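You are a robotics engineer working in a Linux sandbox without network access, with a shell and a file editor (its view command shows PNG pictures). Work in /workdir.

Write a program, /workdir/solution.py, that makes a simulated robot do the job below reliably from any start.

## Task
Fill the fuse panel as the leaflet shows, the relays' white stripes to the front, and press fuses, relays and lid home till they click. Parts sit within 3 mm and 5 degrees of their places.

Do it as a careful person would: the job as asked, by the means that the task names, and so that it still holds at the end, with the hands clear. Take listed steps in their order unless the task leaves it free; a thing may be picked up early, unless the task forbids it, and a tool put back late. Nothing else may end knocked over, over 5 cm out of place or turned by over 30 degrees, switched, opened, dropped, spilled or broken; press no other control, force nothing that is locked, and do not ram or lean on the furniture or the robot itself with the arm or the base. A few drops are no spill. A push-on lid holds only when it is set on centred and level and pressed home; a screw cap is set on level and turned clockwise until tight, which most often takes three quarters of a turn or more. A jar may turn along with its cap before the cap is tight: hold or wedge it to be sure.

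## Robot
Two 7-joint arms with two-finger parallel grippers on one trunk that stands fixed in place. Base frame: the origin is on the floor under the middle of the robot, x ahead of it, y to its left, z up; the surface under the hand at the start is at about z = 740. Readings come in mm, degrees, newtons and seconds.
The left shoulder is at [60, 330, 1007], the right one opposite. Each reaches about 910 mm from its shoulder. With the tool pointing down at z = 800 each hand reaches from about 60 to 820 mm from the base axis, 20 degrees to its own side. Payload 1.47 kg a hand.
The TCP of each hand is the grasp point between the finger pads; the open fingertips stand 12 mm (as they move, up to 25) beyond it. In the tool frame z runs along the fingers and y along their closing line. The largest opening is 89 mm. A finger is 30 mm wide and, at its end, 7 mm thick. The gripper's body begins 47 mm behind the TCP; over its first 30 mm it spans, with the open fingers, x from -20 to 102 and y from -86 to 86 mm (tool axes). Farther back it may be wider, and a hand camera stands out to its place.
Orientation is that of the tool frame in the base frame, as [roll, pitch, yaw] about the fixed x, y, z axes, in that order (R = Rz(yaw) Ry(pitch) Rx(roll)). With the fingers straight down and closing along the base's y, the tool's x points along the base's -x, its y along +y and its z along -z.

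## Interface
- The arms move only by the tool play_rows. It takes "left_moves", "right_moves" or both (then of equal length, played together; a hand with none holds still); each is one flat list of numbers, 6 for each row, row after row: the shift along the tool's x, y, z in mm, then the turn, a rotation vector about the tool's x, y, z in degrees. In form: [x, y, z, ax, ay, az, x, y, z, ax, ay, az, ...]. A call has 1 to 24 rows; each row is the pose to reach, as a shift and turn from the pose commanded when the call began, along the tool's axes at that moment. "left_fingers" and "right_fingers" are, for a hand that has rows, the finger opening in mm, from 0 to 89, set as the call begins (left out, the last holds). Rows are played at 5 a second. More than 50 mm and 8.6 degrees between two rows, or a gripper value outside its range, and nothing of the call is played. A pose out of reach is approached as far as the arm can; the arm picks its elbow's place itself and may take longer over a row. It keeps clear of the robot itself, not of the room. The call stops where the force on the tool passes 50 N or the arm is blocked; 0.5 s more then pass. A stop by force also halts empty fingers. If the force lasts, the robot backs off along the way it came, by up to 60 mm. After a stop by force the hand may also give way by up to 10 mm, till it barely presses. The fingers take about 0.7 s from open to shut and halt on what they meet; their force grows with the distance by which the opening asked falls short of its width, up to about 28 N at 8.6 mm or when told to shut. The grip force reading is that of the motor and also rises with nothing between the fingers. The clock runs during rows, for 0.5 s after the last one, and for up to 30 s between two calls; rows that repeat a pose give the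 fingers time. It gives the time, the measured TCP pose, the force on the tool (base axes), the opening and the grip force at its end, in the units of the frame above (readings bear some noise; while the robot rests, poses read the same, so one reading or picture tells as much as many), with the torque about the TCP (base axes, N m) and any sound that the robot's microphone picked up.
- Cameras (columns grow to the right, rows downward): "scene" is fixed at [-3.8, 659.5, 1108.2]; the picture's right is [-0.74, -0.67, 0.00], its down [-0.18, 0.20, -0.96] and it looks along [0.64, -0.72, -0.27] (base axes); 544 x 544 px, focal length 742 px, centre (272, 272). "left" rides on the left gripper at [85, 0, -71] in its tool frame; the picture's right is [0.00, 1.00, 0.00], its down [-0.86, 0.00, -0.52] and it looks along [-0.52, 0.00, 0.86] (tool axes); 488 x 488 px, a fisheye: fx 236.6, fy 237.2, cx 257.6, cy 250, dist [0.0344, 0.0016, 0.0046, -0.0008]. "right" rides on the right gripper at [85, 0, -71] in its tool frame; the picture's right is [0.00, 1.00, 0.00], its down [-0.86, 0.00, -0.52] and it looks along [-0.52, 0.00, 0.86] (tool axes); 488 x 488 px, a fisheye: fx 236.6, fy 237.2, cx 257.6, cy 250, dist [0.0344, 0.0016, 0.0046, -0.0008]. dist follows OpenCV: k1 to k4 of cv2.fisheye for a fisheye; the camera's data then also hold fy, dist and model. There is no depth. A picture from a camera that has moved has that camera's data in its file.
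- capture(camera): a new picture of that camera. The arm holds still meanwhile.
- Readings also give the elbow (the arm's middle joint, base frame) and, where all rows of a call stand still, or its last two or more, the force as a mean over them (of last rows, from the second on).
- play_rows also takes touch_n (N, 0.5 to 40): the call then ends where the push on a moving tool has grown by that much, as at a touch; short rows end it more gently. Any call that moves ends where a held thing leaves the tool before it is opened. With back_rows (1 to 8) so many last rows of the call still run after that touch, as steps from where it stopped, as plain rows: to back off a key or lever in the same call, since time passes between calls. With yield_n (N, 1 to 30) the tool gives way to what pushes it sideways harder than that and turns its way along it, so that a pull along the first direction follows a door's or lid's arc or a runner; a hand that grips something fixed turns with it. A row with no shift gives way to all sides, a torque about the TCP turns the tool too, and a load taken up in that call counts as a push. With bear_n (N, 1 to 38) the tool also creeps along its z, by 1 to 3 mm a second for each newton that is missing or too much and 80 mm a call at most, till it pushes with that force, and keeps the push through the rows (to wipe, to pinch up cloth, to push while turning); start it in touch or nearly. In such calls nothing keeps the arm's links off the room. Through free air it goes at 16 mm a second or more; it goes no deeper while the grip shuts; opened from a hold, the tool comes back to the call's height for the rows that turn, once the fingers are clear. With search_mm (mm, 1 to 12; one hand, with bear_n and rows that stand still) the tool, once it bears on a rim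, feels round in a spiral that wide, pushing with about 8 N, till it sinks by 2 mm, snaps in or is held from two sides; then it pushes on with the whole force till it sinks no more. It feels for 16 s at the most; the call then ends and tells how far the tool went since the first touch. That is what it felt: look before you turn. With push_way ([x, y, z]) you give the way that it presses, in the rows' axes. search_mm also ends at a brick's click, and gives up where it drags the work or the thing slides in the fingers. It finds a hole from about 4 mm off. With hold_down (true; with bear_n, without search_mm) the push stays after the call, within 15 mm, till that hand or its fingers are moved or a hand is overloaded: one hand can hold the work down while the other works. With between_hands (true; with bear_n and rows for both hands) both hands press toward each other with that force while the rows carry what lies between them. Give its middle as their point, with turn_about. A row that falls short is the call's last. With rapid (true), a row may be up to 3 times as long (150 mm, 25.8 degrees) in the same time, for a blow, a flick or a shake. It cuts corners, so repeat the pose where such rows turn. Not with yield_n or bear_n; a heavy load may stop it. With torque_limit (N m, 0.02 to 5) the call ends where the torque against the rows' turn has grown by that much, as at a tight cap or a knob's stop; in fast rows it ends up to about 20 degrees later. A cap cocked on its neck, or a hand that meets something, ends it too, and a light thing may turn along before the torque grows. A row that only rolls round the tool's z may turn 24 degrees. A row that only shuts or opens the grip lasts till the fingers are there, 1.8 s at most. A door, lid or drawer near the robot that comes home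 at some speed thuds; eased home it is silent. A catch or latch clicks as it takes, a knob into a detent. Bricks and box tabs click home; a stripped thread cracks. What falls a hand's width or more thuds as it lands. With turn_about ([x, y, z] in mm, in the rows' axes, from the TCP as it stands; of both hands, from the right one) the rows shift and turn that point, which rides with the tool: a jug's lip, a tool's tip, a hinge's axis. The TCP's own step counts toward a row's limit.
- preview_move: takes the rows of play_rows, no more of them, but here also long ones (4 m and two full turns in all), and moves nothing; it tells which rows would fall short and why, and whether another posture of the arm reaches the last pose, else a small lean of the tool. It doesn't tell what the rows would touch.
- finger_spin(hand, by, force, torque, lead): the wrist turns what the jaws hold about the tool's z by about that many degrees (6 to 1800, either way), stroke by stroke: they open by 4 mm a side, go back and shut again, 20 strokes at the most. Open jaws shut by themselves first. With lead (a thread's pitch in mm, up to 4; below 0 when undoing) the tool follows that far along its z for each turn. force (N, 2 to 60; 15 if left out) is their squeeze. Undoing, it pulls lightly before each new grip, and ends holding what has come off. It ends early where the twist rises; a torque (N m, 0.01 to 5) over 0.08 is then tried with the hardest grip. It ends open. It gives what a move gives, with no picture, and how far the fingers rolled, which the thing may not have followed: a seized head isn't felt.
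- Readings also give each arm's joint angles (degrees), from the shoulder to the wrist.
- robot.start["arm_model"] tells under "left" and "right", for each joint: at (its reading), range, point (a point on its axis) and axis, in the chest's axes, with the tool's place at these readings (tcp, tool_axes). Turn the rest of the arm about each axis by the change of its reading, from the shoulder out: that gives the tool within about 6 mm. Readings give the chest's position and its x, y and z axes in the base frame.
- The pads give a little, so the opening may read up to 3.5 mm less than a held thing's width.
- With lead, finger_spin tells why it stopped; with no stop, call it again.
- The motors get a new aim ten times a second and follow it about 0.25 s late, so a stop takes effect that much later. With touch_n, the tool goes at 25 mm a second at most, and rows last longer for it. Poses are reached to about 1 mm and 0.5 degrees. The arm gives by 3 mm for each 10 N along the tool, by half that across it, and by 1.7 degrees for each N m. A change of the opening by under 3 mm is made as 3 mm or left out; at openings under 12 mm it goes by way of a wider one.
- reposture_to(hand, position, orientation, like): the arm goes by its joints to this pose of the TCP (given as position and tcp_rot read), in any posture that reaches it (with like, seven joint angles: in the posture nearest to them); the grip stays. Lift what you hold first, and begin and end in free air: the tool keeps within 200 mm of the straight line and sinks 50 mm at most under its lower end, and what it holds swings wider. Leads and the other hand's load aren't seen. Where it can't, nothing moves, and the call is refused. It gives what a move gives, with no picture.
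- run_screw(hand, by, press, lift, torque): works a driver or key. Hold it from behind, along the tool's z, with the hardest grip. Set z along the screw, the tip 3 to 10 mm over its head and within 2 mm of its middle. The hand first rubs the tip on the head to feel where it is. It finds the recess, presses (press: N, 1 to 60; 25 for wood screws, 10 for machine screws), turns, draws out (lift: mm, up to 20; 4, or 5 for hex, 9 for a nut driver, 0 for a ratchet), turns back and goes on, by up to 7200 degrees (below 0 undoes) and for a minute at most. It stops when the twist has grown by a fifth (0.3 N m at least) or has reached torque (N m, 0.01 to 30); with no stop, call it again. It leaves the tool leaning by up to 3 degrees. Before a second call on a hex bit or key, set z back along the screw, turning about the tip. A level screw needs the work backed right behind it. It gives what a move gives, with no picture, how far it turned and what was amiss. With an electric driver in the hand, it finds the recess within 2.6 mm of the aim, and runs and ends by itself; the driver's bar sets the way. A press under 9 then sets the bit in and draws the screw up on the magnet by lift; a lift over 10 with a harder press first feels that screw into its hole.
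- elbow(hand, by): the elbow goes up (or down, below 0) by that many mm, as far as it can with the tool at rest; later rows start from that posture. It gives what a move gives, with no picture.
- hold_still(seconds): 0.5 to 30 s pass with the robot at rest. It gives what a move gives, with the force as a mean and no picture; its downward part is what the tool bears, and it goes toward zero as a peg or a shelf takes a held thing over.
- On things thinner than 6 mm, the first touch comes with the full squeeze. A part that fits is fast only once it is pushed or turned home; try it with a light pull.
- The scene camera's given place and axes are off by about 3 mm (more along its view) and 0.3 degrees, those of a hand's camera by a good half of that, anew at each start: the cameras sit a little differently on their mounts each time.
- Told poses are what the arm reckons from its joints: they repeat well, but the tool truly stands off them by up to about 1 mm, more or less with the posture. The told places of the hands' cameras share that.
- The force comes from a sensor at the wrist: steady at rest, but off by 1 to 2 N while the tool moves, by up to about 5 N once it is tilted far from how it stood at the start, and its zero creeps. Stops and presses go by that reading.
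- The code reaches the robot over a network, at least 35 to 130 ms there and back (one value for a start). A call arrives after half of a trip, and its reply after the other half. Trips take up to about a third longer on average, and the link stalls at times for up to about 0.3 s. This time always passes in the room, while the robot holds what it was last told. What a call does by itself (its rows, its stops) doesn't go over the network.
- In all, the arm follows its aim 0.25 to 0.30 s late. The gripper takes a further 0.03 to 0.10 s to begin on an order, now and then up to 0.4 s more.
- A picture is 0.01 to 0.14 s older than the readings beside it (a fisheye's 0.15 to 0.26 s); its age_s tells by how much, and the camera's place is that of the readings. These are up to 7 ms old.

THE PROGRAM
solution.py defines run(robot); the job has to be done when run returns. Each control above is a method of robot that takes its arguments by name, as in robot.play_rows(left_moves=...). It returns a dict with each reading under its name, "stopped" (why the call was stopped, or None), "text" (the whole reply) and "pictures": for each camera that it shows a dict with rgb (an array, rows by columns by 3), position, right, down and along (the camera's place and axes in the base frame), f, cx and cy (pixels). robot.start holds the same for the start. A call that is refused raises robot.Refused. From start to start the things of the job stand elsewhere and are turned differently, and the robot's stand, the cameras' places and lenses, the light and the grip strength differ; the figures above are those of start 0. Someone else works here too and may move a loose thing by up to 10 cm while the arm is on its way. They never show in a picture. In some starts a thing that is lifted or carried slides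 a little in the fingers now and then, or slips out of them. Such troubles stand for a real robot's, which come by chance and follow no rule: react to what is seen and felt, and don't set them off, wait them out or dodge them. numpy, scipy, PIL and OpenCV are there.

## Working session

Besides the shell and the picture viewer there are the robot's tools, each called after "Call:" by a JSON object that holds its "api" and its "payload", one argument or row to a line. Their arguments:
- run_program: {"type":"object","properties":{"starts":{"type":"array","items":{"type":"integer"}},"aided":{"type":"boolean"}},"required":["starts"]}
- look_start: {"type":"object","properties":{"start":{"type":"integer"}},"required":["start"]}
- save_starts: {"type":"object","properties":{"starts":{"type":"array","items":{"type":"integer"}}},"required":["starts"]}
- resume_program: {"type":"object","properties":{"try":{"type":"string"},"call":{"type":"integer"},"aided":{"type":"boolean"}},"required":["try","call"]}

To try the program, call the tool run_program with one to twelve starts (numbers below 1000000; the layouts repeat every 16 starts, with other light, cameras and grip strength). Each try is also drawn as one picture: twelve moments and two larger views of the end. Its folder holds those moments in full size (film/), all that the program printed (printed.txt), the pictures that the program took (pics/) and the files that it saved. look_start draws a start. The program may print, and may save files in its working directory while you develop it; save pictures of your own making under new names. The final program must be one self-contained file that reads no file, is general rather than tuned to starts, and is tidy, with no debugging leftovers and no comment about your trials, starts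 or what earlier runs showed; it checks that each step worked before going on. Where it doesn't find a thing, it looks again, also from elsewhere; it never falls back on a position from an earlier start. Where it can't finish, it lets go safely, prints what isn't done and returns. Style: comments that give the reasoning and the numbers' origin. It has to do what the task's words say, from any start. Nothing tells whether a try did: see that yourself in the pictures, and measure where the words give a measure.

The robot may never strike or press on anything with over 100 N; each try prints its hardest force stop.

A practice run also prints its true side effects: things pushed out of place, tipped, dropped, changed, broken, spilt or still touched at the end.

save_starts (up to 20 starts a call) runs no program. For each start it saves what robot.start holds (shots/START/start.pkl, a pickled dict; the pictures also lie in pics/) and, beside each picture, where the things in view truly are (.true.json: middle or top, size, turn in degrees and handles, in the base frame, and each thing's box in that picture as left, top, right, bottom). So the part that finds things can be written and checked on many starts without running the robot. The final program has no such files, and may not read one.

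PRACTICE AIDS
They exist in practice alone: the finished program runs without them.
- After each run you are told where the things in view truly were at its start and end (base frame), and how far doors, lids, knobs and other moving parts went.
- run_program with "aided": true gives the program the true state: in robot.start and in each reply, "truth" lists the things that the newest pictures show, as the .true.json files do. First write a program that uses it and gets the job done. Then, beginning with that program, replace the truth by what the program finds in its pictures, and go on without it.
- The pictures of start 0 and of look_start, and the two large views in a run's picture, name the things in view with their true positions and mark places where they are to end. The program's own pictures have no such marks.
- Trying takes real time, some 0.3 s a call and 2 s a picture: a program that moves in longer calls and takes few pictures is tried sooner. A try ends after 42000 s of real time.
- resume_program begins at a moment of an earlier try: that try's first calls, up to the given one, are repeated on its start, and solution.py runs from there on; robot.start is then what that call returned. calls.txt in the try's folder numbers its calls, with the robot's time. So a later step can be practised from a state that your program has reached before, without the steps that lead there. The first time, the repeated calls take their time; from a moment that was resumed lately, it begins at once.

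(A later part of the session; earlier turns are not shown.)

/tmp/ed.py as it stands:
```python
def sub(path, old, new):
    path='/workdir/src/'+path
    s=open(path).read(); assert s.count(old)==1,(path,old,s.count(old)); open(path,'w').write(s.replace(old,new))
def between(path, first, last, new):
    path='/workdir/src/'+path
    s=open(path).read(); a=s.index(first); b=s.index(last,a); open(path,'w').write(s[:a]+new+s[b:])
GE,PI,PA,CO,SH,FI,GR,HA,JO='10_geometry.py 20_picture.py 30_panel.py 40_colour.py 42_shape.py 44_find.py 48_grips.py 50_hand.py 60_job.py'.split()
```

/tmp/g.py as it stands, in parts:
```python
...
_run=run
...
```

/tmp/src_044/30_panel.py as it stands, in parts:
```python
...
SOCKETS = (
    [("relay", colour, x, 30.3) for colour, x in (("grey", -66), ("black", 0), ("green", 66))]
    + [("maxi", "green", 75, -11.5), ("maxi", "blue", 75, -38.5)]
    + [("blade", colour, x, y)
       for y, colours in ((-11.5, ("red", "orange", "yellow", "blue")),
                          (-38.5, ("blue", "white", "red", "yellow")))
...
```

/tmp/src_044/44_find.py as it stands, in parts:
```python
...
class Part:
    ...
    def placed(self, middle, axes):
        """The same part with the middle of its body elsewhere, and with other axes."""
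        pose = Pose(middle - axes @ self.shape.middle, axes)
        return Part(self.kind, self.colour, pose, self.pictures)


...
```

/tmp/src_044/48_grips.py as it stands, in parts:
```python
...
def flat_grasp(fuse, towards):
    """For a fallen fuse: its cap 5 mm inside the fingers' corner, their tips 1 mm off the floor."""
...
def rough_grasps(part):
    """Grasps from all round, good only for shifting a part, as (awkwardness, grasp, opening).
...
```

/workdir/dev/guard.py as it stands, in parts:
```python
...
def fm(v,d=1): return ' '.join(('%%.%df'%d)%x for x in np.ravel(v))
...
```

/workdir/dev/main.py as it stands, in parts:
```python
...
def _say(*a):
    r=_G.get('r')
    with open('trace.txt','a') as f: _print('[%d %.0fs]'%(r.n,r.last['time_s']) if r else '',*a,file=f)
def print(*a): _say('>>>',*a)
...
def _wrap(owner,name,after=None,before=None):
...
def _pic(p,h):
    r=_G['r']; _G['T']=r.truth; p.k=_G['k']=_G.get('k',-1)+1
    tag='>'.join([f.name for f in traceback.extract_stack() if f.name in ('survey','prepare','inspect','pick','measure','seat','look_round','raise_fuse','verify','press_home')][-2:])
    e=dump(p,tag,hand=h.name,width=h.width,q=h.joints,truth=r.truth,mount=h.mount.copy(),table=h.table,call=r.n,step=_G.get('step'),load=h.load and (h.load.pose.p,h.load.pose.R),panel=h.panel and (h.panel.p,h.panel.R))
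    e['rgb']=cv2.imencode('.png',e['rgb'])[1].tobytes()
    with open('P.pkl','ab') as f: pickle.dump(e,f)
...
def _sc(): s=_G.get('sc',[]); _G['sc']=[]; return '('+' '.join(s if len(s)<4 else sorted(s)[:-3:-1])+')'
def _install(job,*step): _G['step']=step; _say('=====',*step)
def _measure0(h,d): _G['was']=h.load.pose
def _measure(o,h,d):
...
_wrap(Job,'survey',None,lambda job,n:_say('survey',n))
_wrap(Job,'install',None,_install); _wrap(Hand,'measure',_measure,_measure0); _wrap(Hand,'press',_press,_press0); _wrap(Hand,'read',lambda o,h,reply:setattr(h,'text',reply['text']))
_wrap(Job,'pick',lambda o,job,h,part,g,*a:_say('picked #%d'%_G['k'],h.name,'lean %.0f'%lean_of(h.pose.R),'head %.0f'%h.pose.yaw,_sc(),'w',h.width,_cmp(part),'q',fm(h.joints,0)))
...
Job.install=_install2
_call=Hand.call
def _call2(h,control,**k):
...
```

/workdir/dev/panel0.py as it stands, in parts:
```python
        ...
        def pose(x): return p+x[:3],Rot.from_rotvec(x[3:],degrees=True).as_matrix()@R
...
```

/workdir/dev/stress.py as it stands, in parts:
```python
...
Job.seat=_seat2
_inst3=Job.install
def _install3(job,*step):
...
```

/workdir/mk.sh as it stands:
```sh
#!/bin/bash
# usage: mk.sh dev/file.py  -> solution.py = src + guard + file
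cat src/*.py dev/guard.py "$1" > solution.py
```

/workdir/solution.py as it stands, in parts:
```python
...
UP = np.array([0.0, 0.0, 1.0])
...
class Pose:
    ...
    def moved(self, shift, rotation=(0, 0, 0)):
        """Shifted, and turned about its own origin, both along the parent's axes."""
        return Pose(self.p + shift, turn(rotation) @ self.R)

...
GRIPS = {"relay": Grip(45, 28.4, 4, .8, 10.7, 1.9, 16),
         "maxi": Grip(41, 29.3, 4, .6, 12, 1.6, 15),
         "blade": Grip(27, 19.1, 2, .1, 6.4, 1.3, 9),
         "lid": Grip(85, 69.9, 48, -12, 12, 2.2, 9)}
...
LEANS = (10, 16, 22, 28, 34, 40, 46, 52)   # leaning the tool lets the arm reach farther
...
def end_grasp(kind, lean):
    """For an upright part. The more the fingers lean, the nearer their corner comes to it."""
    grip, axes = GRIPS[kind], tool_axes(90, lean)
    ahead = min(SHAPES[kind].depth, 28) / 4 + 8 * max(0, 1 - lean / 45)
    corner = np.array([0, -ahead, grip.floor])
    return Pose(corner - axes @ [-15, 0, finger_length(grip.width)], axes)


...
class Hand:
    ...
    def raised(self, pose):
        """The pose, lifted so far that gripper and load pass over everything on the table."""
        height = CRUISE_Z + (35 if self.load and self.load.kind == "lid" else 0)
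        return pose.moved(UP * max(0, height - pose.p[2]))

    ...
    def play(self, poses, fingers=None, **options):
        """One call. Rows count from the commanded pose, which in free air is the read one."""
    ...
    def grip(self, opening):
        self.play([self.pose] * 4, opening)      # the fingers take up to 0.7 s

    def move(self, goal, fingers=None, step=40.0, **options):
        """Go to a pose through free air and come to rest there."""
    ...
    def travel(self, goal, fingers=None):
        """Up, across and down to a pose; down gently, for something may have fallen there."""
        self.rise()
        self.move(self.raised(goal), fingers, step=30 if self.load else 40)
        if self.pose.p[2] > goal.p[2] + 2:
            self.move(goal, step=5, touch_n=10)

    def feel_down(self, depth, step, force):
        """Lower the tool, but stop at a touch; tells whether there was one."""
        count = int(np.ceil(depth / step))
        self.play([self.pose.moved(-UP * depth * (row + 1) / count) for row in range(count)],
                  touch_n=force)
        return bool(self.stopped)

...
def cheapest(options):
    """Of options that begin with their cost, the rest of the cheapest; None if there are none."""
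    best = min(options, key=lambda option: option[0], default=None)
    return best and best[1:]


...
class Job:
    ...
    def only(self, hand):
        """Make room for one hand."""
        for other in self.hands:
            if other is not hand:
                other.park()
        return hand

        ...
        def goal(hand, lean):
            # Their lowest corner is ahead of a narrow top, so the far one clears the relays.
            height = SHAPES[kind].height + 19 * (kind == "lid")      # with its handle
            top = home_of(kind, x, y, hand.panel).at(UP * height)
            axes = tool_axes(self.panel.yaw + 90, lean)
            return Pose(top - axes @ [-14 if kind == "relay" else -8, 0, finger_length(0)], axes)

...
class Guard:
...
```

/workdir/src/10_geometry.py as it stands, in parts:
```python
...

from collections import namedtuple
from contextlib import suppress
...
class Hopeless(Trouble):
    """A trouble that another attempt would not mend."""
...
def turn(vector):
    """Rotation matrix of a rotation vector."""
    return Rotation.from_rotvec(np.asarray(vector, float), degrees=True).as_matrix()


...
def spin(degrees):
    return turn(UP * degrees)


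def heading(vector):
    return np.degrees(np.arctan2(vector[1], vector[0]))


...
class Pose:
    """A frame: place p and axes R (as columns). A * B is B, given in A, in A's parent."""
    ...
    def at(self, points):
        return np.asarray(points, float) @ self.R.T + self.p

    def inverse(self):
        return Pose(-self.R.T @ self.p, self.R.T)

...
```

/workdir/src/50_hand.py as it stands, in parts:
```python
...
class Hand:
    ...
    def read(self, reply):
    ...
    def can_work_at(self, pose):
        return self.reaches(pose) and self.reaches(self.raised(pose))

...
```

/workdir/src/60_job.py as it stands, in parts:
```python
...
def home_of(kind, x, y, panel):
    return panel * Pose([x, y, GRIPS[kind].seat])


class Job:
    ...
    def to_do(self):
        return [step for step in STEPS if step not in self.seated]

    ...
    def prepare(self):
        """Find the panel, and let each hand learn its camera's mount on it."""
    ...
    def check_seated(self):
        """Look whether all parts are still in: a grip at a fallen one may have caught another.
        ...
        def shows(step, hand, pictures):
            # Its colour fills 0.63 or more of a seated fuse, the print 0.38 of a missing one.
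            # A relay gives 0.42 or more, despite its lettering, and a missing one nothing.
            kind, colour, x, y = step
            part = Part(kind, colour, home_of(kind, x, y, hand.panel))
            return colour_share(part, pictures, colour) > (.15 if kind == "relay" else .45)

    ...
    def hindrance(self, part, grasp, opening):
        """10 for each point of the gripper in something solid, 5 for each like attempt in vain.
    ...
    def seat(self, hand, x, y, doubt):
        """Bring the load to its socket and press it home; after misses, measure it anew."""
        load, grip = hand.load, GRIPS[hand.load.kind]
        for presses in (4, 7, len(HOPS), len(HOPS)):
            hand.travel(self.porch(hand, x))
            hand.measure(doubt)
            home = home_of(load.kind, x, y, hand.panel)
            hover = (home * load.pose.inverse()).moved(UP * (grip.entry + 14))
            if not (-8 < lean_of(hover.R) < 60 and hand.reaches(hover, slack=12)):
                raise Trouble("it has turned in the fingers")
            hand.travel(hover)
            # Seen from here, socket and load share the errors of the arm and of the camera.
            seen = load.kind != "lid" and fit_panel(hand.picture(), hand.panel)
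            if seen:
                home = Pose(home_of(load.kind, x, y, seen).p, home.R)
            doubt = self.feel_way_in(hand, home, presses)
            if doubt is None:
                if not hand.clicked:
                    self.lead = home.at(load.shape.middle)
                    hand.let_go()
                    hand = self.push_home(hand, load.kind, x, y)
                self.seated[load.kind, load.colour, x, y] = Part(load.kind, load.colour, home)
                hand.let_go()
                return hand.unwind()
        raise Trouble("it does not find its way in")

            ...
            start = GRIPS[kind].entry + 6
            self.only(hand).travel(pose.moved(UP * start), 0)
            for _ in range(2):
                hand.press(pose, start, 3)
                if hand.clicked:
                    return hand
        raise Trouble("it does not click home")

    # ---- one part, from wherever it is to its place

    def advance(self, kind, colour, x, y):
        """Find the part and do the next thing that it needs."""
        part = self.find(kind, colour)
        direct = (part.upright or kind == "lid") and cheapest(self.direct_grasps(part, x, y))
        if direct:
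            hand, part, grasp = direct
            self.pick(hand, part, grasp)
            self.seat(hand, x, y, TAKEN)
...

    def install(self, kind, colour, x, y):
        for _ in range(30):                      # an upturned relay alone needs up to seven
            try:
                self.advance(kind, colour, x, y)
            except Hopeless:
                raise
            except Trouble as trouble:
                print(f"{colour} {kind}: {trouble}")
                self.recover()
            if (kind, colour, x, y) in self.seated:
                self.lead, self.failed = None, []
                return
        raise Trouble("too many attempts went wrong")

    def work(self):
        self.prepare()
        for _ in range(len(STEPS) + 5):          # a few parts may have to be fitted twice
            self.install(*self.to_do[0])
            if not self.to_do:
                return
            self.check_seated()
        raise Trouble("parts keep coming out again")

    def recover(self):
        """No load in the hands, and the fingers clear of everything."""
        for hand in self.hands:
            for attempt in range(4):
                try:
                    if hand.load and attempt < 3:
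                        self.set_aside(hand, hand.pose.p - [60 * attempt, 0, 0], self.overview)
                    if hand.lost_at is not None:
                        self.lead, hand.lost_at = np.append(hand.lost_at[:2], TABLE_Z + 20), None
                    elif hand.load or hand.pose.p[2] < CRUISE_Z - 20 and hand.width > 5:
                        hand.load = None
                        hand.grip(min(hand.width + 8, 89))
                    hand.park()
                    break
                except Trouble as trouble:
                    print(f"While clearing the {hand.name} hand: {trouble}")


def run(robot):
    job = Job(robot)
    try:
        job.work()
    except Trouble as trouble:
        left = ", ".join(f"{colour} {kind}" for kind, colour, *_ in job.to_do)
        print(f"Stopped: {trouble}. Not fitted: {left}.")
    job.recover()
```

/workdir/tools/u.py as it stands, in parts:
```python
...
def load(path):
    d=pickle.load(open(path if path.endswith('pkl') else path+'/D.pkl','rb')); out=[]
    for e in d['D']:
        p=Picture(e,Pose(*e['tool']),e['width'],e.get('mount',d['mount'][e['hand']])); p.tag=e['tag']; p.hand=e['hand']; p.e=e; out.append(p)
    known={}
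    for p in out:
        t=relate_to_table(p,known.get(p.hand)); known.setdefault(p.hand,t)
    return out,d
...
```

```bash
cd /workdir; cat > /tmp/e3.py <<'E'
exec(open('/tmp/ed.py').read())
between(JO,'''    def install(self''','''    def recover(self''','''    def work(self):
        self.prepare()
        attempts = Counter()
        while self.to_do:
            kind, colour, *_ = step = self.to_do[0]
            attempts[step] += 1
            if attempts[step] > 30:              # an upturned relay alone needs up to seven
                raise Hopeless("too many attempts went wrong")
            try:
                self.advance(*step)
                if step in self.seated and kind != "lid":
                    self.check_seated()
            except Hopeless:
                raise
            except Trouble as trouble:
                print(f"{colour} {kind}: {trouble}")
                self.recover()

''')
sub(JO,'''Part(load.kind, load.colour, home)
''','''Part(load.kind, load.colour, home)
                self.lead, self.failed = None, []
''')
sub(JO,'''            # Its colour fills 0.63 or more of a seated fuse, the print 0.38 of a missing one.
            # A relay gives 0.42 or more, despite its lettering, and a missing one nothing.
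''','''            # Its colour fills 0.6 or more of a seated fuse, the print about 0.2 of a missing one.
            # A relay gives 0.4 or more, despite its lettering, and a missing one nothing.
''')
sub(JO,'''(.15 if kind == "relay" else .45)''','''(.1 if kind == "relay" else .35)''')
sub(GE,'from collections import namedtuple','from collections import Counter, namedtuple')
sub(JO,'''    # ---- one part, from wherever it is to its place
''','''    # ---- each part, from wherever it is to its place
''')
# dev tracing
s=open('dev/main.py').read()
s=s.replace("def _install(job,*step): _G['step']=step; _say('=====',*step)","def _install(job,*step):\n    if _G.get('step')!=step: _G['step']=step; _say('=====',*step); _G.get('onstep',lambda:0)()")
s=s.replace("_wrap(Job,'install',None,_install);","_wrap(Job,'advance',None,_install);")
a=s.index('SKIP=[]'); b=s.index('_call=Hand.call'); s=s[:a]+s[b:]
s=s.replace("'raise_fuse','verify','press_home'","'raise_fuse','check_seated','press_home'")
s+='''
_cs=colour_share
def colour_share(part,pictures,colour):
    o=_cs(part,pictures,colour)
    if sys._getframe(1).f_code.co_name=='shows': _G.setdefault('shares',[]).append(o)
    return o
_wrap(Job,'check_seated',lambda o,job:_say('  check #%d'%_G['k'],fm(_G.pop('shares',[]),2)))
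'''
open('dev/main.py','w').write(s)
s=open('dev/stress.py').read()
a=s.index('_inst3=Job.install'); b=s.index('def run(robot)')
s=s[:a]+"def _budget(): r=_G['r']; r.calls=r.n+650\n_G['onstep']=_budget\n"+s[b:]
open('dev/stress.py','w').write(s)
E
python3 /tmp/e3.py; sed -n '/def check_seated/,/taking and setting/p;/def advance/,$p' src/60_job.py
cat > /tmp/t530.py <<'E'
exec(open('/workdir/tools/u.py').read())
class R:
    start={n+'_'+k:v for n in('left','right') for k,v in dict(position=[420,0,1000],tcp_rot=[180,0,180],wrist_force=[0,0,0],width=0).items()}
    start.update({'left_joint angles':[0]*7,'right_joint angles':[0]*7,'stopped':None,'text':''})
job=Job(R); job.panel=Pose([640,-180,776],spin(-90))
for h in job.hands: h.panel=job.panel
for s in SOCKETS[:4]: job.seated[s]=Part(s[0],s[1],home_of(s[0],s[2],s[3],job.panel))
f=Part('maxi','blue',Pose([0,0,0])).placed(job.panel.at([84,-31,4.4]),job.panel.R@spin(15)@turn([-90,0,0]))
print('cap way',heading(f.pose.R[:,2]))
for a in (0,180):
    g=flat_grasp(f,heading(f.pose.R[:,2])+a); print(a,job.hindrance(f,g,41))
O=sorted(((3*job.hindrance(f,g,o)+aw,job.hindrance(f,g,o),round(o),job.panel.inverse().at((f.pose*g).p).round(),round((f.pose*g).yaw)) for aw,g,o in rough_grasps(f) if job.hands[0].can_work_at(f.pose*g)),key=lambda t:t[0])
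for o in O[:4]: print(o)
E
python3 /tmp/t530.py
```

```text
    def check_seated(self):
        """Look whether all parts are still in: a grip at a fallen one may have caught another.

        One that neither hand sees has to be fitted anew, and is sought at its socket first.
        """
        def shows(step, hand, pictures):
            # Its colour fills 0.6 or more of a seated fuse, the print about 0.2 of a missing one.
            # A relay gives 0.4 or more, despite its lettering, and a missing one nothing.
            kind, colour, x, y = step
            part = Part(kind, colour, home_of(kind, x, y, hand.panel))
            return colour_share(part, pictures, colour) > (.1 if kind == "relay" else .35)

        unseen = list(self.seated)
        for hand in sorted(self.hands, key=lambda hand: distance(hand.pose.p, self.panel.p)):
            views = [hand.view(self.panel.at([x, -25, 0]), 150, lean=8) for x in (-45, 45)]
            pictures = self.look(hand, views, blank=False)
            unseen = [step for step in unseen if not shows(step, hand, pictures)]
            if not unseen:
                return
        for step in unseen[::-1]:
            print(f"{step[1]} {step[0]}: it is not in its socket")
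            self.lead = self.seated.pop(step).middle

    # ---- taking and setting down
    def advance(self, kind, colour, x, y):
        """Find the part and do the next thing that it needs."""
        part = self.find(kind, colour)
        direct = (part.upright or kind == "lid") and cheapest(self.direct_grasps(part, x, y))
        if direct:
            hand, part, grasp = direct
            self.pick(hand, part, grasp)
            self.seat(hand, x, y, TAKEN)
        elif kind == "lid":
            self.failed = []                     # it has no other grasp, so allow that one anew
            raise Trouble("no hand gets a grip on its handle")
        elif kind == "relay" and not part.askew:
            self.right_relay(part, x, y)
        elif kind in HOLDERS and part.flat:
            self.raise_fuse(part, x, y)
        else:
            self.free_up(part)

    def work(self):
        self.prepare()
        attempts = Counter()
        while self.to_do:
            kind, colour, *_ = step = self.to_do[0]
            attempts[step] += 1
            if attempts[step] > 30:              # an upturned relay alone needs up to seven
                raise Hopeless("too many attempts went wrong")
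            try:
                self.advance(*step)
                if step in self.seated and kind != "lid":
                    self.check_seated()
            except Hopeless:
                raise
            except Trouble as trouble:
                print(f"{colour} {kind}: {trouble}")
                self.recover()

    def recover(self):
        """No load in the hands, and the fingers clear of everything."""
        for hand in self.hands:
            for attempt in range(4):
                try:
                    if hand.load and attempt < 3:
                        self.set_aside(hand, hand.pose.p - [60 * attempt, 0, 0], self.overview)
                    if hand.lost_at is not None:
                        self.lead, hand.lost_at = np.append(hand.lost_at[:2], TABLE_Z + 20), None
                    elif hand.load or hand.pose.p[2] < CRUISE_Z - 20 and hand.width > 5:
                        hand.load = None
                        hand.grip(min(hand.width + 8, 89))
                    hand.park()
                    break
                except Trouble as trouble:
                    print(f"While clearing the {hand.name} hand: {trouble}")


def run(robot):
    job = Job(robot)
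    try:
        job.work()
    except Trouble as trouble:
        left = ", ".join(f"{colour} {kind}" for kind, colour, *_ in job.to_do)
        print(f"Stopped: {trouble}. Not fitted: {left}.")
    job.recover()
cap way 15.000000000000014
0 160
180 160
(np.float64(0.0), np.int64(0), 37, array([ 86., -37.,  26.]), 15)
(np.float64(1.0), np.int64(0), 37, array([ 89., -49.,  26.]), 15)
(np.float64(3.5), np.int64(0), 45, array([ 86., -37.,  25.]), 30)
(np.float64(3.5), np.int64(0), 45, array([ 86., -37.,  25.]), 0)
```

```bash
cd /workdir; cat > dev/stress_pull.py <<'E'

# ---- stress: pull out a seated part now and then, and drop it
_rng=np.random.default_rng(); _PULLED=set()
_chk=Job.check_seated
def _chk2(job):
    n=len(job.seated)
    if n in (5,9,13) and n not in _PULLED:
        _PULLED.add(n)
        steps=list(job.seated); step=steps[_rng.integers(3 if n>5 and _rng.random()<.8 else 0,n)]; part=job.seated[step]
        opts=[(lean,h,end_grasp(part.kind,lean)) for lean in LEANS for h in job.hands if h.can_work_at(part.pose*end_grasp(part.kind,lean))]
        h,g=cheapest(opts); goal=home_of(step[0],*step[2:],h.panel)*g
        job.only(h).travel(h.raised(goal),GRIPS[part.kind].opening); h.feel_down(h.pose.p[2]-goal.p[2],5,6); h.grip(0)
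        h.play([h.pose.moved(UP*z) for z in range(4,60,4)]+[h.pose.moved(UP*58)]*2)
        w=h.width; h.move(h.raised(h.pose).moved([-_rng.uniform(0,150),_rng.uniform(-30,30),0]))
        h.grip(h.width+6); h.play([h.pose.moved(UP*z) for z in (10,20,30,30)])
        _say('>>> PULL',*step,'width',w,'at',fm(h.pose.p,0))
    _chk(job)
Job.check_seated=_chk2
def _budget(): r=_G['r']; r.calls=r.n+650
_G['onstep']=_budget
def run(robot):
    _G['r']=Guard(robot,7000,4200); t0=time.time()
    try: _run(_G['r'])
    except BaseException: _say(traceback.format_exc()[-700:]); raise
    finally: _say('end real %.0f'%(time.time()-t0),'pictures',_G.get('k'),'step',_G.get('step'))
E
cat dev/main.py dev/stress_pull.py > /tmp/g.py && ./mk.sh /tmp/g.py; python3 -c "exec(open('solution.py').read())"
```

```text
(no output)
```

Call:
{"api": "run_program", "payload": {
  "starts": [626,627,628,630,633,637],
  "aided": true
}}

```text
start 626: the program ran to its end; ended at 2042 s after 1630 calls; force stops 2, the hardest at 50 N; side effects: none; picture: runs/047_start626/film.png
truly, at the start (base frame, mm): grey relay middle [470.0, -318.0, 759.0], turned -123.0 degrees; black relay middle [479.0, -491.0, 754.0], turned -87.0 degrees; green relay middle [489.0, -405.0, 759.0], turned -125.0 degrees; green maxi fuse middle [799.0, 34.0, 764.0], turned -61.0 degrees; blue maxi fuse middle [770.0, 86.0, 764.0], turned -61.0 degrees; red blade fuse middle [540.0, 35.0, 757.0], turned -118.0 degrees; orange blade fuse middle [480.0, 15.0, 757.0], turned -118.0 degrees; yellow blade fuse middle [497.0, -46.0, 757.0], turned -118.0 degrees; blue blade fuse middle [523.0, 96.0, 757.0], turned -118.0 degrees; blue blade fuse middle [518.0, -5.0, 757.0], turned -118.0 degrees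; white blade fuse middle [458.0, -25.0, 757.0], turned -118.0 degrees; red blade fuse middle [501.0, 56.0, 757.0], turned -118.0 degrees; yellow blade fuse middle [562.0, 76.0, 757.0], turned -118.0 degrees; panel lid middle [658.0, -505.0, 772.0], turned -98.0 degrees; long fuse holder middle [510.0, 25.0, 747.0], turned -118.0 degrees
truly, at the end (base frame, mm): grey relay middle [670.0, -114.0, 784.0], turned -90.0 degrees; black relay middle [670.0, -180.0, 784.0], turned -90.0 degrees; green relay middle [670.0, -246.0, 784.0], turned -90.0 degrees; green maxi fuse middle [628.0, -255.0, 781.0], turned -90.0 degrees; blue maxi fuse middle [601.0, -255.0, 781.0], turned -90.0 degrees; red blade fuse middle [601.0, -165.0, 779.0], turned -90.0 degrees; orange blade fuse middle [628.0, -131.0, 779.0], turned -90.0 degrees; yellow blade fuse middle [628.0, -165.0, 779.0], turned -90.0 degrees; blue blade fuse middle [601.0, -97.0, 779.0], turned 90.0 degrees; blue blade fuse middle [628.0, -199.0, 779.0], turned -90.0 degrees; white blade fuse middle [601.0, -131.0, 779.0], turned -90.0 degrees; red blade fuse middle [628.0, -97.0, 780.0], turned -90.0 degrees; yellow blade fuse middle [601.0, -199.0, 779.0], turned -90.0 degrees; panel lid middle [640.0, -180.0, 796.0], turned -90.0 degrees

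start 627: the program crashed; ended at 2640 s after 2060 calls; force stops 2, the hardest at 50 N; side effects: none; picture: runs/047_start627/film.png
truly, at the start (base frame, mm): grey relay middle [508.0, -232.0, 759.0], turned -79.0 degrees; black relay middle [526.0, -290.0, 759.0], turned -109.0 degrees; green relay middle [561.0, -169.0, 759.0], turned -84.0 degrees; green maxi fuse middle [798.0, 223.0, 764.0], turned -65.0 degrees; blue maxi fuse middle [773.0, 278.0, 764.0], turned -65.0 degrees; red blade fuse middle [530.0, 218.0, 757.0], turned -68.0 degrees; orange blade fuse middle [507.0, 159.0, 757.0], turned -68.0 degrees; yellow blade fuse middle [565.0, 133.0, 757.0], turned -68.0 degrees; blue blade fuse middle [472.0, 244.0, 757.0], turned -68.0 degrees; blue blade fuse middle [547.0, 176.0, 757.0], turned -68.0 degrees; white blade fuse middle [524.0, 117.0, 757.0], turned -68.0 degrees; red blade fuse middle [489.0, 202.0, 757.0], turned -68.0 degrees; yellow blade fuse middle [513.0, 261.0, 757.0], turned -68.0 degrees; panel lid middle [708.0, -272.0, 772.0], turned -85.0 degrees; long fuse holder middle [518.0, 189.0, 747.0], turned -68.0 degrees
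truly, at the end (base frame, mm): grey relay middle [720.0, 36.0, 784.0], turned -90.0 degrees; black relay middle [720.0, -30.0, 784.0], turned -90.0 degrees; green relay middle [720.0, -96.0, 784.0], turned -90.0 degrees; green maxi fuse middle [632.0, -152.0, 755.0], turned -90.0 degrees; blue maxi fuse middle [651.0, -105.0, 780.0], turned 90.0 degrees; red blade fuse middle [651.0, -15.0, 779.0], turned -90.0 degrees; orange blade fuse middle [678.0, 19.0, 779.0], turned -90.0 degrees; yellow blade fuse middle [651.0, -49.0, 779.0], turned -90.0 degrees; blue blade fuse middle [678.0, -49.0, 779.0], turned -90.0 degrees; blue blade fuse middle [651.0, 53.0, 779.0], turned -90.0 degrees; white blade fuse middle [651.0, 19.0, 779.0], turned -90.0 degrees; red blade fuse middle [678.0, 53.0, 779.0], turned -90.0 degrees; yellow blade fuse middle [678.0, -15.0, 780.0], turned -90.0 degrees; panel lid middle [708.0, -272.0, 772.0], turned -85.0 degrees; long fuse holder middle [518.0, 189.0, 747.0], turned -68.0 degrees; leaflet middle [997.0, -10.0, 873.0], turned -106.0 degrees
budget spent

start 628: the program ran to its end; ended at 1886 s after 1544 calls; force stops 0; side effects: none; picture: runs/047_start628/film.png
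truly, at the start (base frame, mm): grey relay middle [582.0, -183.0, 759.0], turned -61.0 degrees; black relay middle [468.0, -255.0, 759.0], turned -125.0 degrees; green relay middle [595.0, -285.0, 754.0], turned 146.0 degrees; green maxi fuse middle [754.0, 206.0, 764.0], turned -99.0 degrees; blue maxi fuse middle [764.0, 265.0, 764.0], turned -99.0 degrees; red blade fuse middle [576.0, 199.0, 757.0], turned -58.0 degrees; orange blade fuse middle [563.0, 137.0, 757.0], turned -58.0 degrees; yellow blade fuse middle [625.0, 121.0, 757.0], turned -58.0 degrees; blue blade fuse middle [514.0, 215.0, 757.0], turned -58.0 degrees; blue blade fuse middle [600.0, 160.0, 757.0], turned -58.0 degrees; white blade fuse middle [587.0, 98.0, 757.0], turned -58.0 degrees; red blade fuse middle [539.0, 176.0, 757.0], turned -58.0 degrees; yellow blade fuse middle [552.0, 238.0, 757.0], turned -58.0 degrees; panel lid middle [719.0, -295.0, 772.0], turned -81.0 degrees; long fuse holder middle [569.0, 168.0, 747.0], turned -58.0 degrees
truly, at the end (base frame, mm): grey relay middle [720.0, 36.0, 784.0], turned -90.0 degrees; black relay middle [720.0, -30.0, 784.0], turned -90.0 degrees; green relay middle [720.0, -96.0, 784.0], turned -90.0 degrees; green maxi fuse middle [678.0, -105.0, 781.0], turned -90.0 degrees; blue maxi fuse middle [651.0, -105.0, 781.0], turned -90.0 degrees; red blade fuse middle [678.0, 53.0, 779.0], turned 90.0 degrees; orange blade fuse middle [678.0, 19.0, 779.0], turned -90.0 degrees; yellow blade fuse middle [678.0, -15.0, 779.0], turned -90.0 degrees; blue blade fuse middle [678.0, -49.0, 779.0], turned -90.0 degrees; blue blade fuse middle [651.0, 53.0, 779.0], turned -90.0 degrees; white blade fuse middle [651.0, 19.0, 779.0], turned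 -90.0 degrees; red blade fuse middle [651.0, -15.0, 779.0], turned -90.0 degrees; yellow blade fuse middle [651.0, -49.0, 780.0], turned -90.0 degrees; panel lid middle [690.0, -30.0, 796.0], turned -90.0 degrees

start 630: the program ran to its end; ended at 2007 s after 1622 calls; force stops 1, the hardest at 50 N; side effects: none; picture: runs/047_start630/film.png
truly, at the start (base frame, mm): grey relay middle [500.0, -255.0, 759.0], turned -96.0 degrees; black relay middle [547.0, -418.0, 759.0], turned -121.0 degrees; green relay middle [422.0, -202.0, 759.0], turned -57.0 degrees; green maxi fuse middle [797.0, 173.0, 764.0], turned -105.0 degrees; blue maxi fuse middle [812.0, 231.0, 764.0], turned -105.0 degrees; red blade fuse middle [593.0, 216.0, 757.0], turned -59.0 degrees; orange blade fuse middle [579.0, 154.0, 757.0], turned -59.0 degrees; yellow blade fuse middle [640.0, 137.0, 757.0], turned -59.0 degrees; blue blade fuse middle [532.0, 233.0, 757.0], turned -59.0 degrees; blue blade fuse middle [617.0, 176.0, 757.0], turned -59.0 degrees; white blade fuse middle [602.0, 114.0, 757.0], turned -59.0 degrees; red blade fuse middle [555.0, 194.0, 757.0], turned -59.0 degrees; yellow blade fuse middle [570.0, 256.0, 757.0], turned -59.0 degrees; panel lid middle [714.0, -343.0, 772.0], turned -95.0 degrees; long fuse holder middle [586.0, 185.0, 747.0], turned -59.0 degrees
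truly, at the end (base frame, mm): grey relay middle [670.0, -14.0, 784.0], turned -90.0 degrees; black relay middle [670.0, -80.0, 784.0], turned -90.0 degrees; green relay middle [670.0, -146.0, 784.0], turned -90.0 degrees; green maxi fuse middle [628.0, -155.0, 781.0], turned -90.0 degrees; blue maxi fuse middle [601.0, -155.0, 781.0], turned -90.0 degrees; red blade fuse middle [628.0, 3.0, 779.0], turned -90.0 degrees; orange blade fuse middle [628.0, -31.0, 779.0], turned -90.0 degrees; yellow blade fuse middle [628.0, -65.0, 779.0], turned 90.0 degrees; blue blade fuse middle [601.0, 3.0, 779.0], turned -90.0 degrees; blue blade fuse middle [628.0, -99.0, 779.0], turned -90.0 degrees; white blade fuse middle [601.0, -31.0, 780.0], turned -90.0 degrees; red blade fuse middle [601.0, -65.0, 779.0], turned -90.0 degrees; yellow blade fuse middle [601.0, -99.0, 779.0], turned -90.0 degrees; panel lid middle [640.0, -80.0, 796.0], turned -90.0 degrees

start 633: the program ran to its end; ended at 2368 s after 1732 calls; force stops 0; side effects: none; picture: runs/047_start633/film.png
truly, at the start (base frame, mm): grey relay middle [523.0, -346.0, 754.0], turned 27.0 degrees; black relay middle [608.0, -476.0, 754.0], turned -123.0 degrees; green relay middle [637.0, -342.0, 754.0], turned 85.0 degrees; green maxi fuse middle [742.0, 162.0, 764.0], turned -89.0 degrees; blue maxi fuse middle [740.0, 222.0, 764.0], turned -89.0 degrees; red blade fuse middle [647.0, 152.0, 757.0], turned -121.0 degrees; orange blade fuse middle [585.0, 135.0, 757.0], turned -121.0 degrees; yellow blade fuse middle [599.0, 73.0, 757.0], turned -121.0 degrees; blue blade fuse middle [633.0, 214.0, 757.0], turned -121.0 degrees; blue blade fuse middle [623.0, 112.0, 757.0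], turned -121.0 degrees; white blade fuse middle [562.0, 96.0, 757.0], turned -121.0 degrees; red blade fuse middle [609.0, 175.0, 757.0], turned -121.0 degrees; yellow blade fuse middle [671.0, 191.0, 757.0], turned -121.0 degrees; panel lid middle [768.0, -441.0, 772.0], turned -106.0 degrees; long fuse holder middle [616.0, 143.0, 747.0], turned -121.0 degrees; short fuse holder middle [741.0, 192.0, 750.0], turned -89.0 degrees
truly, at the end (base frame, mm): grey relay middle [720.0, -64.0, 784.0], turned -90.0 degrees; black relay middle [720.0, -130.0, 784.0], turned -90.0 degrees; green relay middle [720.0, -196.0, 784.0], turned -90.0 degrees; green maxi fuse middle [678.0, -205.0, 781.0], turned -90.0 degrees; blue maxi fuse middle [651.0, -205.0, 781.0], turned -90.0 degrees; red blade fuse middle [678.0, -47.0, 779.0], turned -90.0 degrees; orange blade fuse middle [678.0, -81.0, 779.0], turned -90.0 degrees; yellow blade fuse middle [651.0, -149.0, 779.0], turned -90.0 degrees; blue blade fuse middle [678.0, -149.0, 779.0], turned -90.0 degrees; blue blade fuse middle [651.0, -47.0, 779.0], turned -90.0 degrees; white blade fuse middle [651.0, -81.0, 779.0], turned -90.0 degrees; red blade fuse middle [651.0, -115.0, 779.0], turned -90.0 degrees; yellow blade fuse middle [678.0, -115.0, 779.0], turned 90.0 degrees; panel lid middle [690.0, -130.0, 796.0], turned -90.0 degrees

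start 637: the program crashed; ended at 1439 s after 1127 calls; force stops 0; side effects: none; picture: runs/047_start637/film.png
truly, at the start (base frame, mm): grey relay middle [533.0, -329.0, 759.0], turned -71.0 degrees; black relay middle [408.0, -395.0, 759.0], turned -118.0 degrees; green relay middle [481.0, -193.0, 754.0], turned -115.0 degrees; green maxi fuse middle [729.0, 169.0, 764.0], turned -63.0 degrees; blue maxi fuse middle [702.0, 223.0, 764.0], turned -63.0 degrees; red blade fuse middle [595.0, 189.0, 757.0], turned -97.0 degrees; orange blade fuse middle [546.0, 149.0, 757.0], turned -97.0 degrees; yellow blade fuse middle [584.0, 98.0, 757.0], turned -97.0 degrees; blue blade fuse middle [557.0, 240.0, 757.0], turned -97.0 degrees; blue blade fuse middle [589.0, 144.0, 757.0], turned -97.0 degrees; white blade fuse middle [540.0, 104.0, 757.0], turned -97.0 degrees; red blade fuse middle [551.0, 195.0, 757.0], turned -97.0 degrees; yellow blade fuse middle [601.0, 235.0, 757.0], turned -97.0 degrees; panel lid middle [761.0, -362.0, 772.0], turned -34.0 degrees; long fuse holder middle [570.0, 169.0, 747.0], turned -97.0 degrees
truly, at the end (base frame, mm): grey relay middle [670.0, -14.0, 784.0], turned -90.0 degrees; black relay middle [616.0, -114.0, 790.0], turned 96.0 degrees; green relay middle [670.0, -146.0, 784.0], turned -90.0 degrees; green maxi fuse middle [628.0, -155.0, 781.0], turned -90.0 degrees; blue maxi fuse middle [601.0, -155.0, 781.0], turned -90.0 degrees; red blade fuse middle [595.0, 189.0, 757.0], turned -97.0 degrees; orange blade fuse middle [546.0, 149.0, 757.0], turned -97.0 degrees; yellow blade fuse middle [584.0, 98.0, 757.0], turned -97.0 degrees; blue blade fuse middle [557.0, 240.0, 757.0],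 turned -97.0 degrees; blue blade fuse middle [589.0, 144.0, 757.0], turned -97.0 degrees; white blade fuse middle [540.0, 104.0, 757.0], turned -97.0 degrees; red blade fuse middle [551.0, 195.0, 757.0], turned -97.0 degrees; yellow blade fuse middle [601.0, 235.0, 757.0], turned -97.0 degrees; panel lid middle [761.0, -362.0, 772.0], turned -34.0 degrees; long fuse holder middle [570.0, 169.0, 747.0], turned -97.0 degrees; short fuse holder middle [716.0, 196.0, 750.0], turned -63.0 degrees
budget spent
```

```bash
cd /workdir; for d in runs/047_*; do echo $d; grep -h '>>>\|end real' $d/trace.txt | cut -c1-130 | head -24; done; echo; awk '/PULL/{n++} n>=1' runs/047_start637/trace.txt | cut -c1-190 | head -60
```

```text
runs/047_start626
[507 664s] >>> PULL relay black 0 30.3 width 28.1 at 620 -190 895
[528 691s] >>> black relay: it is not in its socket
[995 1251s] >>> PULL blade orange -49 -11.5 width 19.2 at 575 -154 894
[1016 1278s] >>> orange blade: it is not in its socket
[1433 1784s] >>> PULL blade blue -83 -38.5 width 19.2 at 510 -119 894
[1458 1820s] >>> blue blade: it is not in its socket
[1630 2042s] end real 2071 pictures 204 step ('lid', 'dark', 0, 0)
runs/047_start627
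[225 288s] >>> green relay: it is no longer where it was seen
[294 393s] >>> green relay: it has turned in the fingers
[504 652s] >>> PULL maxi green 75 -11.5 width 29.2 at 600 -96 896
[526 680s] >>> green maxi: it is not in its socket
[981 1221s] >>> PULL maxi blue 75 -38.5 width 29.2 at 576 -130 895
[1003 1250s] >>> blue maxi: it is not in its socket
[1388 1710s] >>> PULL maxi green 75 -11.5 width 29.2 at 667 -97 896
[1410 1739s] >>> green maxi: it is not in its socket
[1439 1780s] >>> green maxi: the fingers met something on the way down
[1466 1820s] >>> green maxi: the fingers met something on the way down
[1493 1860s] >>> green maxi: the fingers met something on the way down
[1521 1903s] >>> green maxi: the fingers met something on the way down
[1548 1947s] >>> green maxi: the fingers met something on the way down
[1575 1988s] >>> green maxi: the fingers met something on the way down
[1603 2032s] >>> green maxi: the fingers met something on the way down
[1630 2074s] >>> green maxi: the fingers met something on the way down
[1657 2118s] >>> green maxi: the fingers met something on the way down
[1684 2162s] >>> green maxi: the fingers met something on the way down
[1788 2301s] >>> green maxi: the fingers met something on the way down
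[1979 2539s] >>> green maxi: the fingers met something on the way down
[2061 2640s] end real 2549 pictures 313 step ('maxi', 'green', 75, -11.5)
runs/047_start628
[485 628s] >>> PULL relay green 66 30.3 width 27.9 at 581 -82 896
[506 656s] >>> green relay: it is not in its socket
[888 1110s] >>> PULL blade red -83 -11.5 width 19.1 at 650 48 894
[909 1138s] >>> red blade: it is not in its socket
[1323 1620s] >>> PULL blade orange -49 -11.5 width 19.1 at 669 -7 894
[1345 1648s] >>> orange blade: it is not in its socket
[1544 1886s] end real 2022 pictures 172 step ('lid', 'dark', 0, 0)
runs/047_start630
[391 480s] >>> PULL maxi green 75 -11.5 width 29.3 at 484 -159 896
[414 509s] >>> green maxi: it is not in its socket
[882 1086s] >>> PULL blade yellow -15 -11.5 width 19.1 at 542 -61 894
[904 1114s] >>> yellow blade: it is not in its socket
[1381 1684s] >>> PULL maxi green 75 -11.5 width 29.3 at 603 -175 895
[1402 1711s] >>> green maxi: it is not in its socket
[1458 1800s] >>> green maxi: it is no longer where it was seen
[1622 2007s] end real 2082 pictures 210 step ('lid', 'dark', 0, 0)
runs/047_start633
[621 896s] >>> PULL relay green 66 30.3 width 28.1 at 580 -190 896
[643 926s] >>> green relay: it is not in its socket
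[1108 1543s] >>> PULL maxi blue 75 -38.5 width 29.2 at 507 -229 895
[1131 1574s] >>> blue maxi: it is not in its socket
[1542 2102s] >>> PULL blade yellow -15 -11.5 width 19.2 at 651 -113 894
[1567 2139s] >>> yellow blade: it is not in its socket
[1732 2368s] end real 2396 pictures 226 step ('lid', 'dark', 0, 0)
runs/047_start637
[455 585s] >>> PULL relay black 0 30.3 width 27.9 at 606 -89 896
[477 613s] >>> black relay: it is not in its socket
[511 665s] >>> black relay: the fingers shut to 33.2 mm
[813 1047s] >>> black relay: the fingers shut to 0.0 mm
[969 1244s] >>> black relay: the fingers shut to 33.2 mm
[1128 1439s] end real 1449 pictures 211 step ('relay', 'black', 0, 30.3)

[455 585s] >>> PULL relay black 0 30.3 width 27.9 at 606 -89 896
[477 613s] >>> black relay: it is not in its socket
[477 613s]   check #65 0.98 0.00 0.57 0.99 0.77 0.00
[477 613s] ===== relay black 0 30.3
[498 639s] examine [67, 68, 69] 612 -119 (1.3 1.3) sure 1.00 at 608.9 -114.4 789.0 yaw 1 tilt 90 | err -0.1 0.6 -1.0 yaw 104.0 tilt 90
[511 665s] >>> black relay: the fingers shut to 33.2 mm
[529 689s] examine [73, 74, 75] 618 -103 (1.9 1.1) sure 0.00 at 613.5 -96.8 763.3 yaw -91 tilt 180 | err -2.5 17.2 -26.7 yaw 96.0 tilt 90
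[544 707s] examine [76, 77, 78] 638 -202 (1.0 1.0) sure 0.00 at 642.5 -198.3 756.7 yaw -89 tilt 180 | err 26.5 -84.3 -33.3 yaw 96.0 tilt 90
[544 707s] survey 1
[618 794s] examine [97, 98, 99] 618 -103 (1.1 1.1) sure 0.00 at 613.6 -96.8 758.7 yaw -91 tilt 180 | err -2.4 17.2 -31.3 yaw 96.0 tilt 90
[633 812s] examine [100, 101, 102] 638 -202 (1.0 1.0) sure 0.00 at 642.5 -198.1 756.6 yaw -89 tilt 180 | err 26.5 -84.1 -33.4 yaw 96.0 tilt 90
[648 830s] examine [103, 104, 105] 617 -100 (1.1 1.1) sure 0.00 at 613.6 -96.6 763.3 yaw -90 tilt 180 | err -2.4 17.4 -26.7 yaw 96.0 tilt 90
[663 848s] examine [106, 107, 108] 676 -126 (0.9 0.9) sure 0.00 at 674.5 -133.3 769.4 yaw -88 tilt 180 | err 58.5 -19.3 -20.6 yaw 96.0 tilt 90
[682 875s] examine [109, 110, 111] 639 41 (1.1 1.1) sure 0.00 at 642.0 38.6 757.0 yaw -91 tilt 180 | err 26.0 152.6 -33.0 yaw 96.0 tilt 90
[697 893s] examine [112, 113, 114] 604 -50 (1.2 1.2) sure 0.39 at 610.5 -54.1 804.8 yaw -91 tilt 180 | err -5.5 59.9 14.8 yaw 96.0 tilt 90
[714 917s] examine [115, 116, 117] 639 -204 (1.0 1.0) sure 0.00 at 642.3 -198.4 758.1 yaw -90 tilt 180 | err 26.3 -84.4 -31.9 yaw 96.0 tilt 90
[729 936s] examine [118, 119, 120] 608 -87 (1.3 1.2) sure 0.00 at 607.8 -97.5 756.7 yaw -90 tilt 0 | err -8.2 16.5 -33.3 yaw 96.0 tilt 90
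[752 966s] examine [122, 123, 124] 648 -208 (1.0 1.0) sure 0.00 at 642.2 -198.3 757.3 yaw -90 tilt 180 | err 26.2 -84.3 -32.7 yaw 96.0 tilt 90
[762 979s] examine [121, 125, 126] 709 -269 (0.8 0.8) sure 0.00 at 704.9 -274.0 769.9 yaw 146 tilt 90 | err 88.9 -160.0 -20.1 yaw 96.0 tilt 90
[777 997s] examine [127, 128, 129] 656 -346 (0.7 0.7) sure 0.00 at 660.2 -349.4 756.8 yaw -124 tilt 90 | err 44.2 -235.4 -33.2 yaw 96.0 tilt 90
[792 1017s] examine [130, 131, 132] 641 -217 (1.0 1.0) sure 0.00 at 641.7 -198.7 759.0 yaw -90 tilt 180 | err 25.7 -84.7 -31.0 yaw 96.0 tilt 90
[813 1047s] >>> black relay: the fingers shut to 0.0 mm
[833 1073s] examine [138, 139, 140] 615 -109 (1.2 1.2) sure 0.00 at 607.7 -98.6 757.3 yaw -91 tilt 0 | err -8.3 15.4 -32.7 yaw 96.0 tilt 90
[848 1092s] examine [141, 142, 143] 637 41 (0.8 0.8) sure 0.00 at 644.4 38.7 806.9 yaw -90 tilt 180 | err 28.4 152.7 16.9 yaw 96.0 tilt 90
[848 1092s] survey 1
[925 1182s] examine [163, 164, 165] 615 -111 (1.1 1.1) sure 0.00 at 611.9 -99.6 768.8 yaw -88 tilt 180 | err -4.1 14.4 -21.2 yaw 96.0 tilt 90
[941 1202s] examine [166, 167, 168] 637 41 (0.8 0.8) sure 0.00 at 644.7 39.0 805.8 yaw -90 tilt 180 | err 28.7 153.0 15.8 yaw 96.0 tilt 90
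[956 1220s] examine [169, 170, 171] 617 -100 (1.2 1.2) sure 1.00 at 614.6 -113.8 790.4 yaw -2 tilt 90 | err -1.4 0.2 0.4 yaw 96.0 tilt 90
[969 1244s] >>> black relay: the fingers shut to 33.2 mm
[985 1267s] examine [175, 176, 177] 617 -102 (1.6 1.1) sure 0.00 at 613.6 -96.8 762.9 yaw -90 tilt 180 | err -2.4 17.2 -27.1 yaw 96.0 tilt 90
[1000 1286s] examine [178, 179, 180] 702 -278 (0.9 0.9) sure 0.00 at 705.2 -275.0 772.0 yaw 146 tilt 90 | err 89.2 -161.0 -18.0 yaw 96.0 tilt 90
[1000 1286s] survey 1
[1072 1368s] examine [199, 200, 201] 617 -102 (1.1 1.1) sure 0.00 at 613.3 -96.6 763.2 yaw -90 tilt 180 | err -2.7 17.4 -26.8 yaw 96.0 tilt 90
[1087 1386s] examine [202, 203, 204] 636 -201 (0.9 0.9) sure 0.00 at 642.4 -198.5 757.5 yaw -89 tilt 180 | err 26.4 -84.5 -32.5 yaw 96.0 tilt 90
[1102 1404s] examine [205, 206, 207] 617 -100 (1.1 1.1) sure 0.00 at 612.5 -96.3 760.6 yaw -89 tilt 180 | err -3.5 17.7 -29.4 yaw 96.0 tilt 90
[1117 1423s] examine [208, 209, 210] 676 -126 (1.0 0.9) sure 0.24 at 681.6 -117.2 809.7 yaw -90 tilt 180 | err 65.6 -3.2 19.7 yaw 96.0 tilt 90
[1128 1439s] 
    ~~~~~~~~~^^^^^^^^^^^^^^^^^^^^^^^^^^^^^^^^^^^^^^^^^^^^^^^
  File "solution.py", line 1913, in g
    o=f(*a,**k)
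  File "solution.py", line 1066, in play
    self.call("play_rows", **options)
    ~~~~~~~~~^^^^^^^^^^^^^^^^^^^^^^^^
  File "solution.py", line 1975, in _call2
    try: _call(h,control,**k)
         ~~~~~^^^^^^^^^^^^^^^
  File "solution.py", line 999, in call
    self.read(getattr(self.robot, control)(**arguments))
              ~~~~~~~~~~~~~~~~~~~~~~~~~~~~^^^^^^^^^^^^^
  File "solution.py", line 1875, in g
    if s.n>s.calls or time.time()>s.end: raise SystemExit('budget spent')
                                         ^^^^^^^^^^^^^^^^^^^^^^^^^^^^^^^^
SystemExit: budget spent

[1128 1439s] end real 1449 pictures 211 step ('relay', 'black', 0, 30.3)
```

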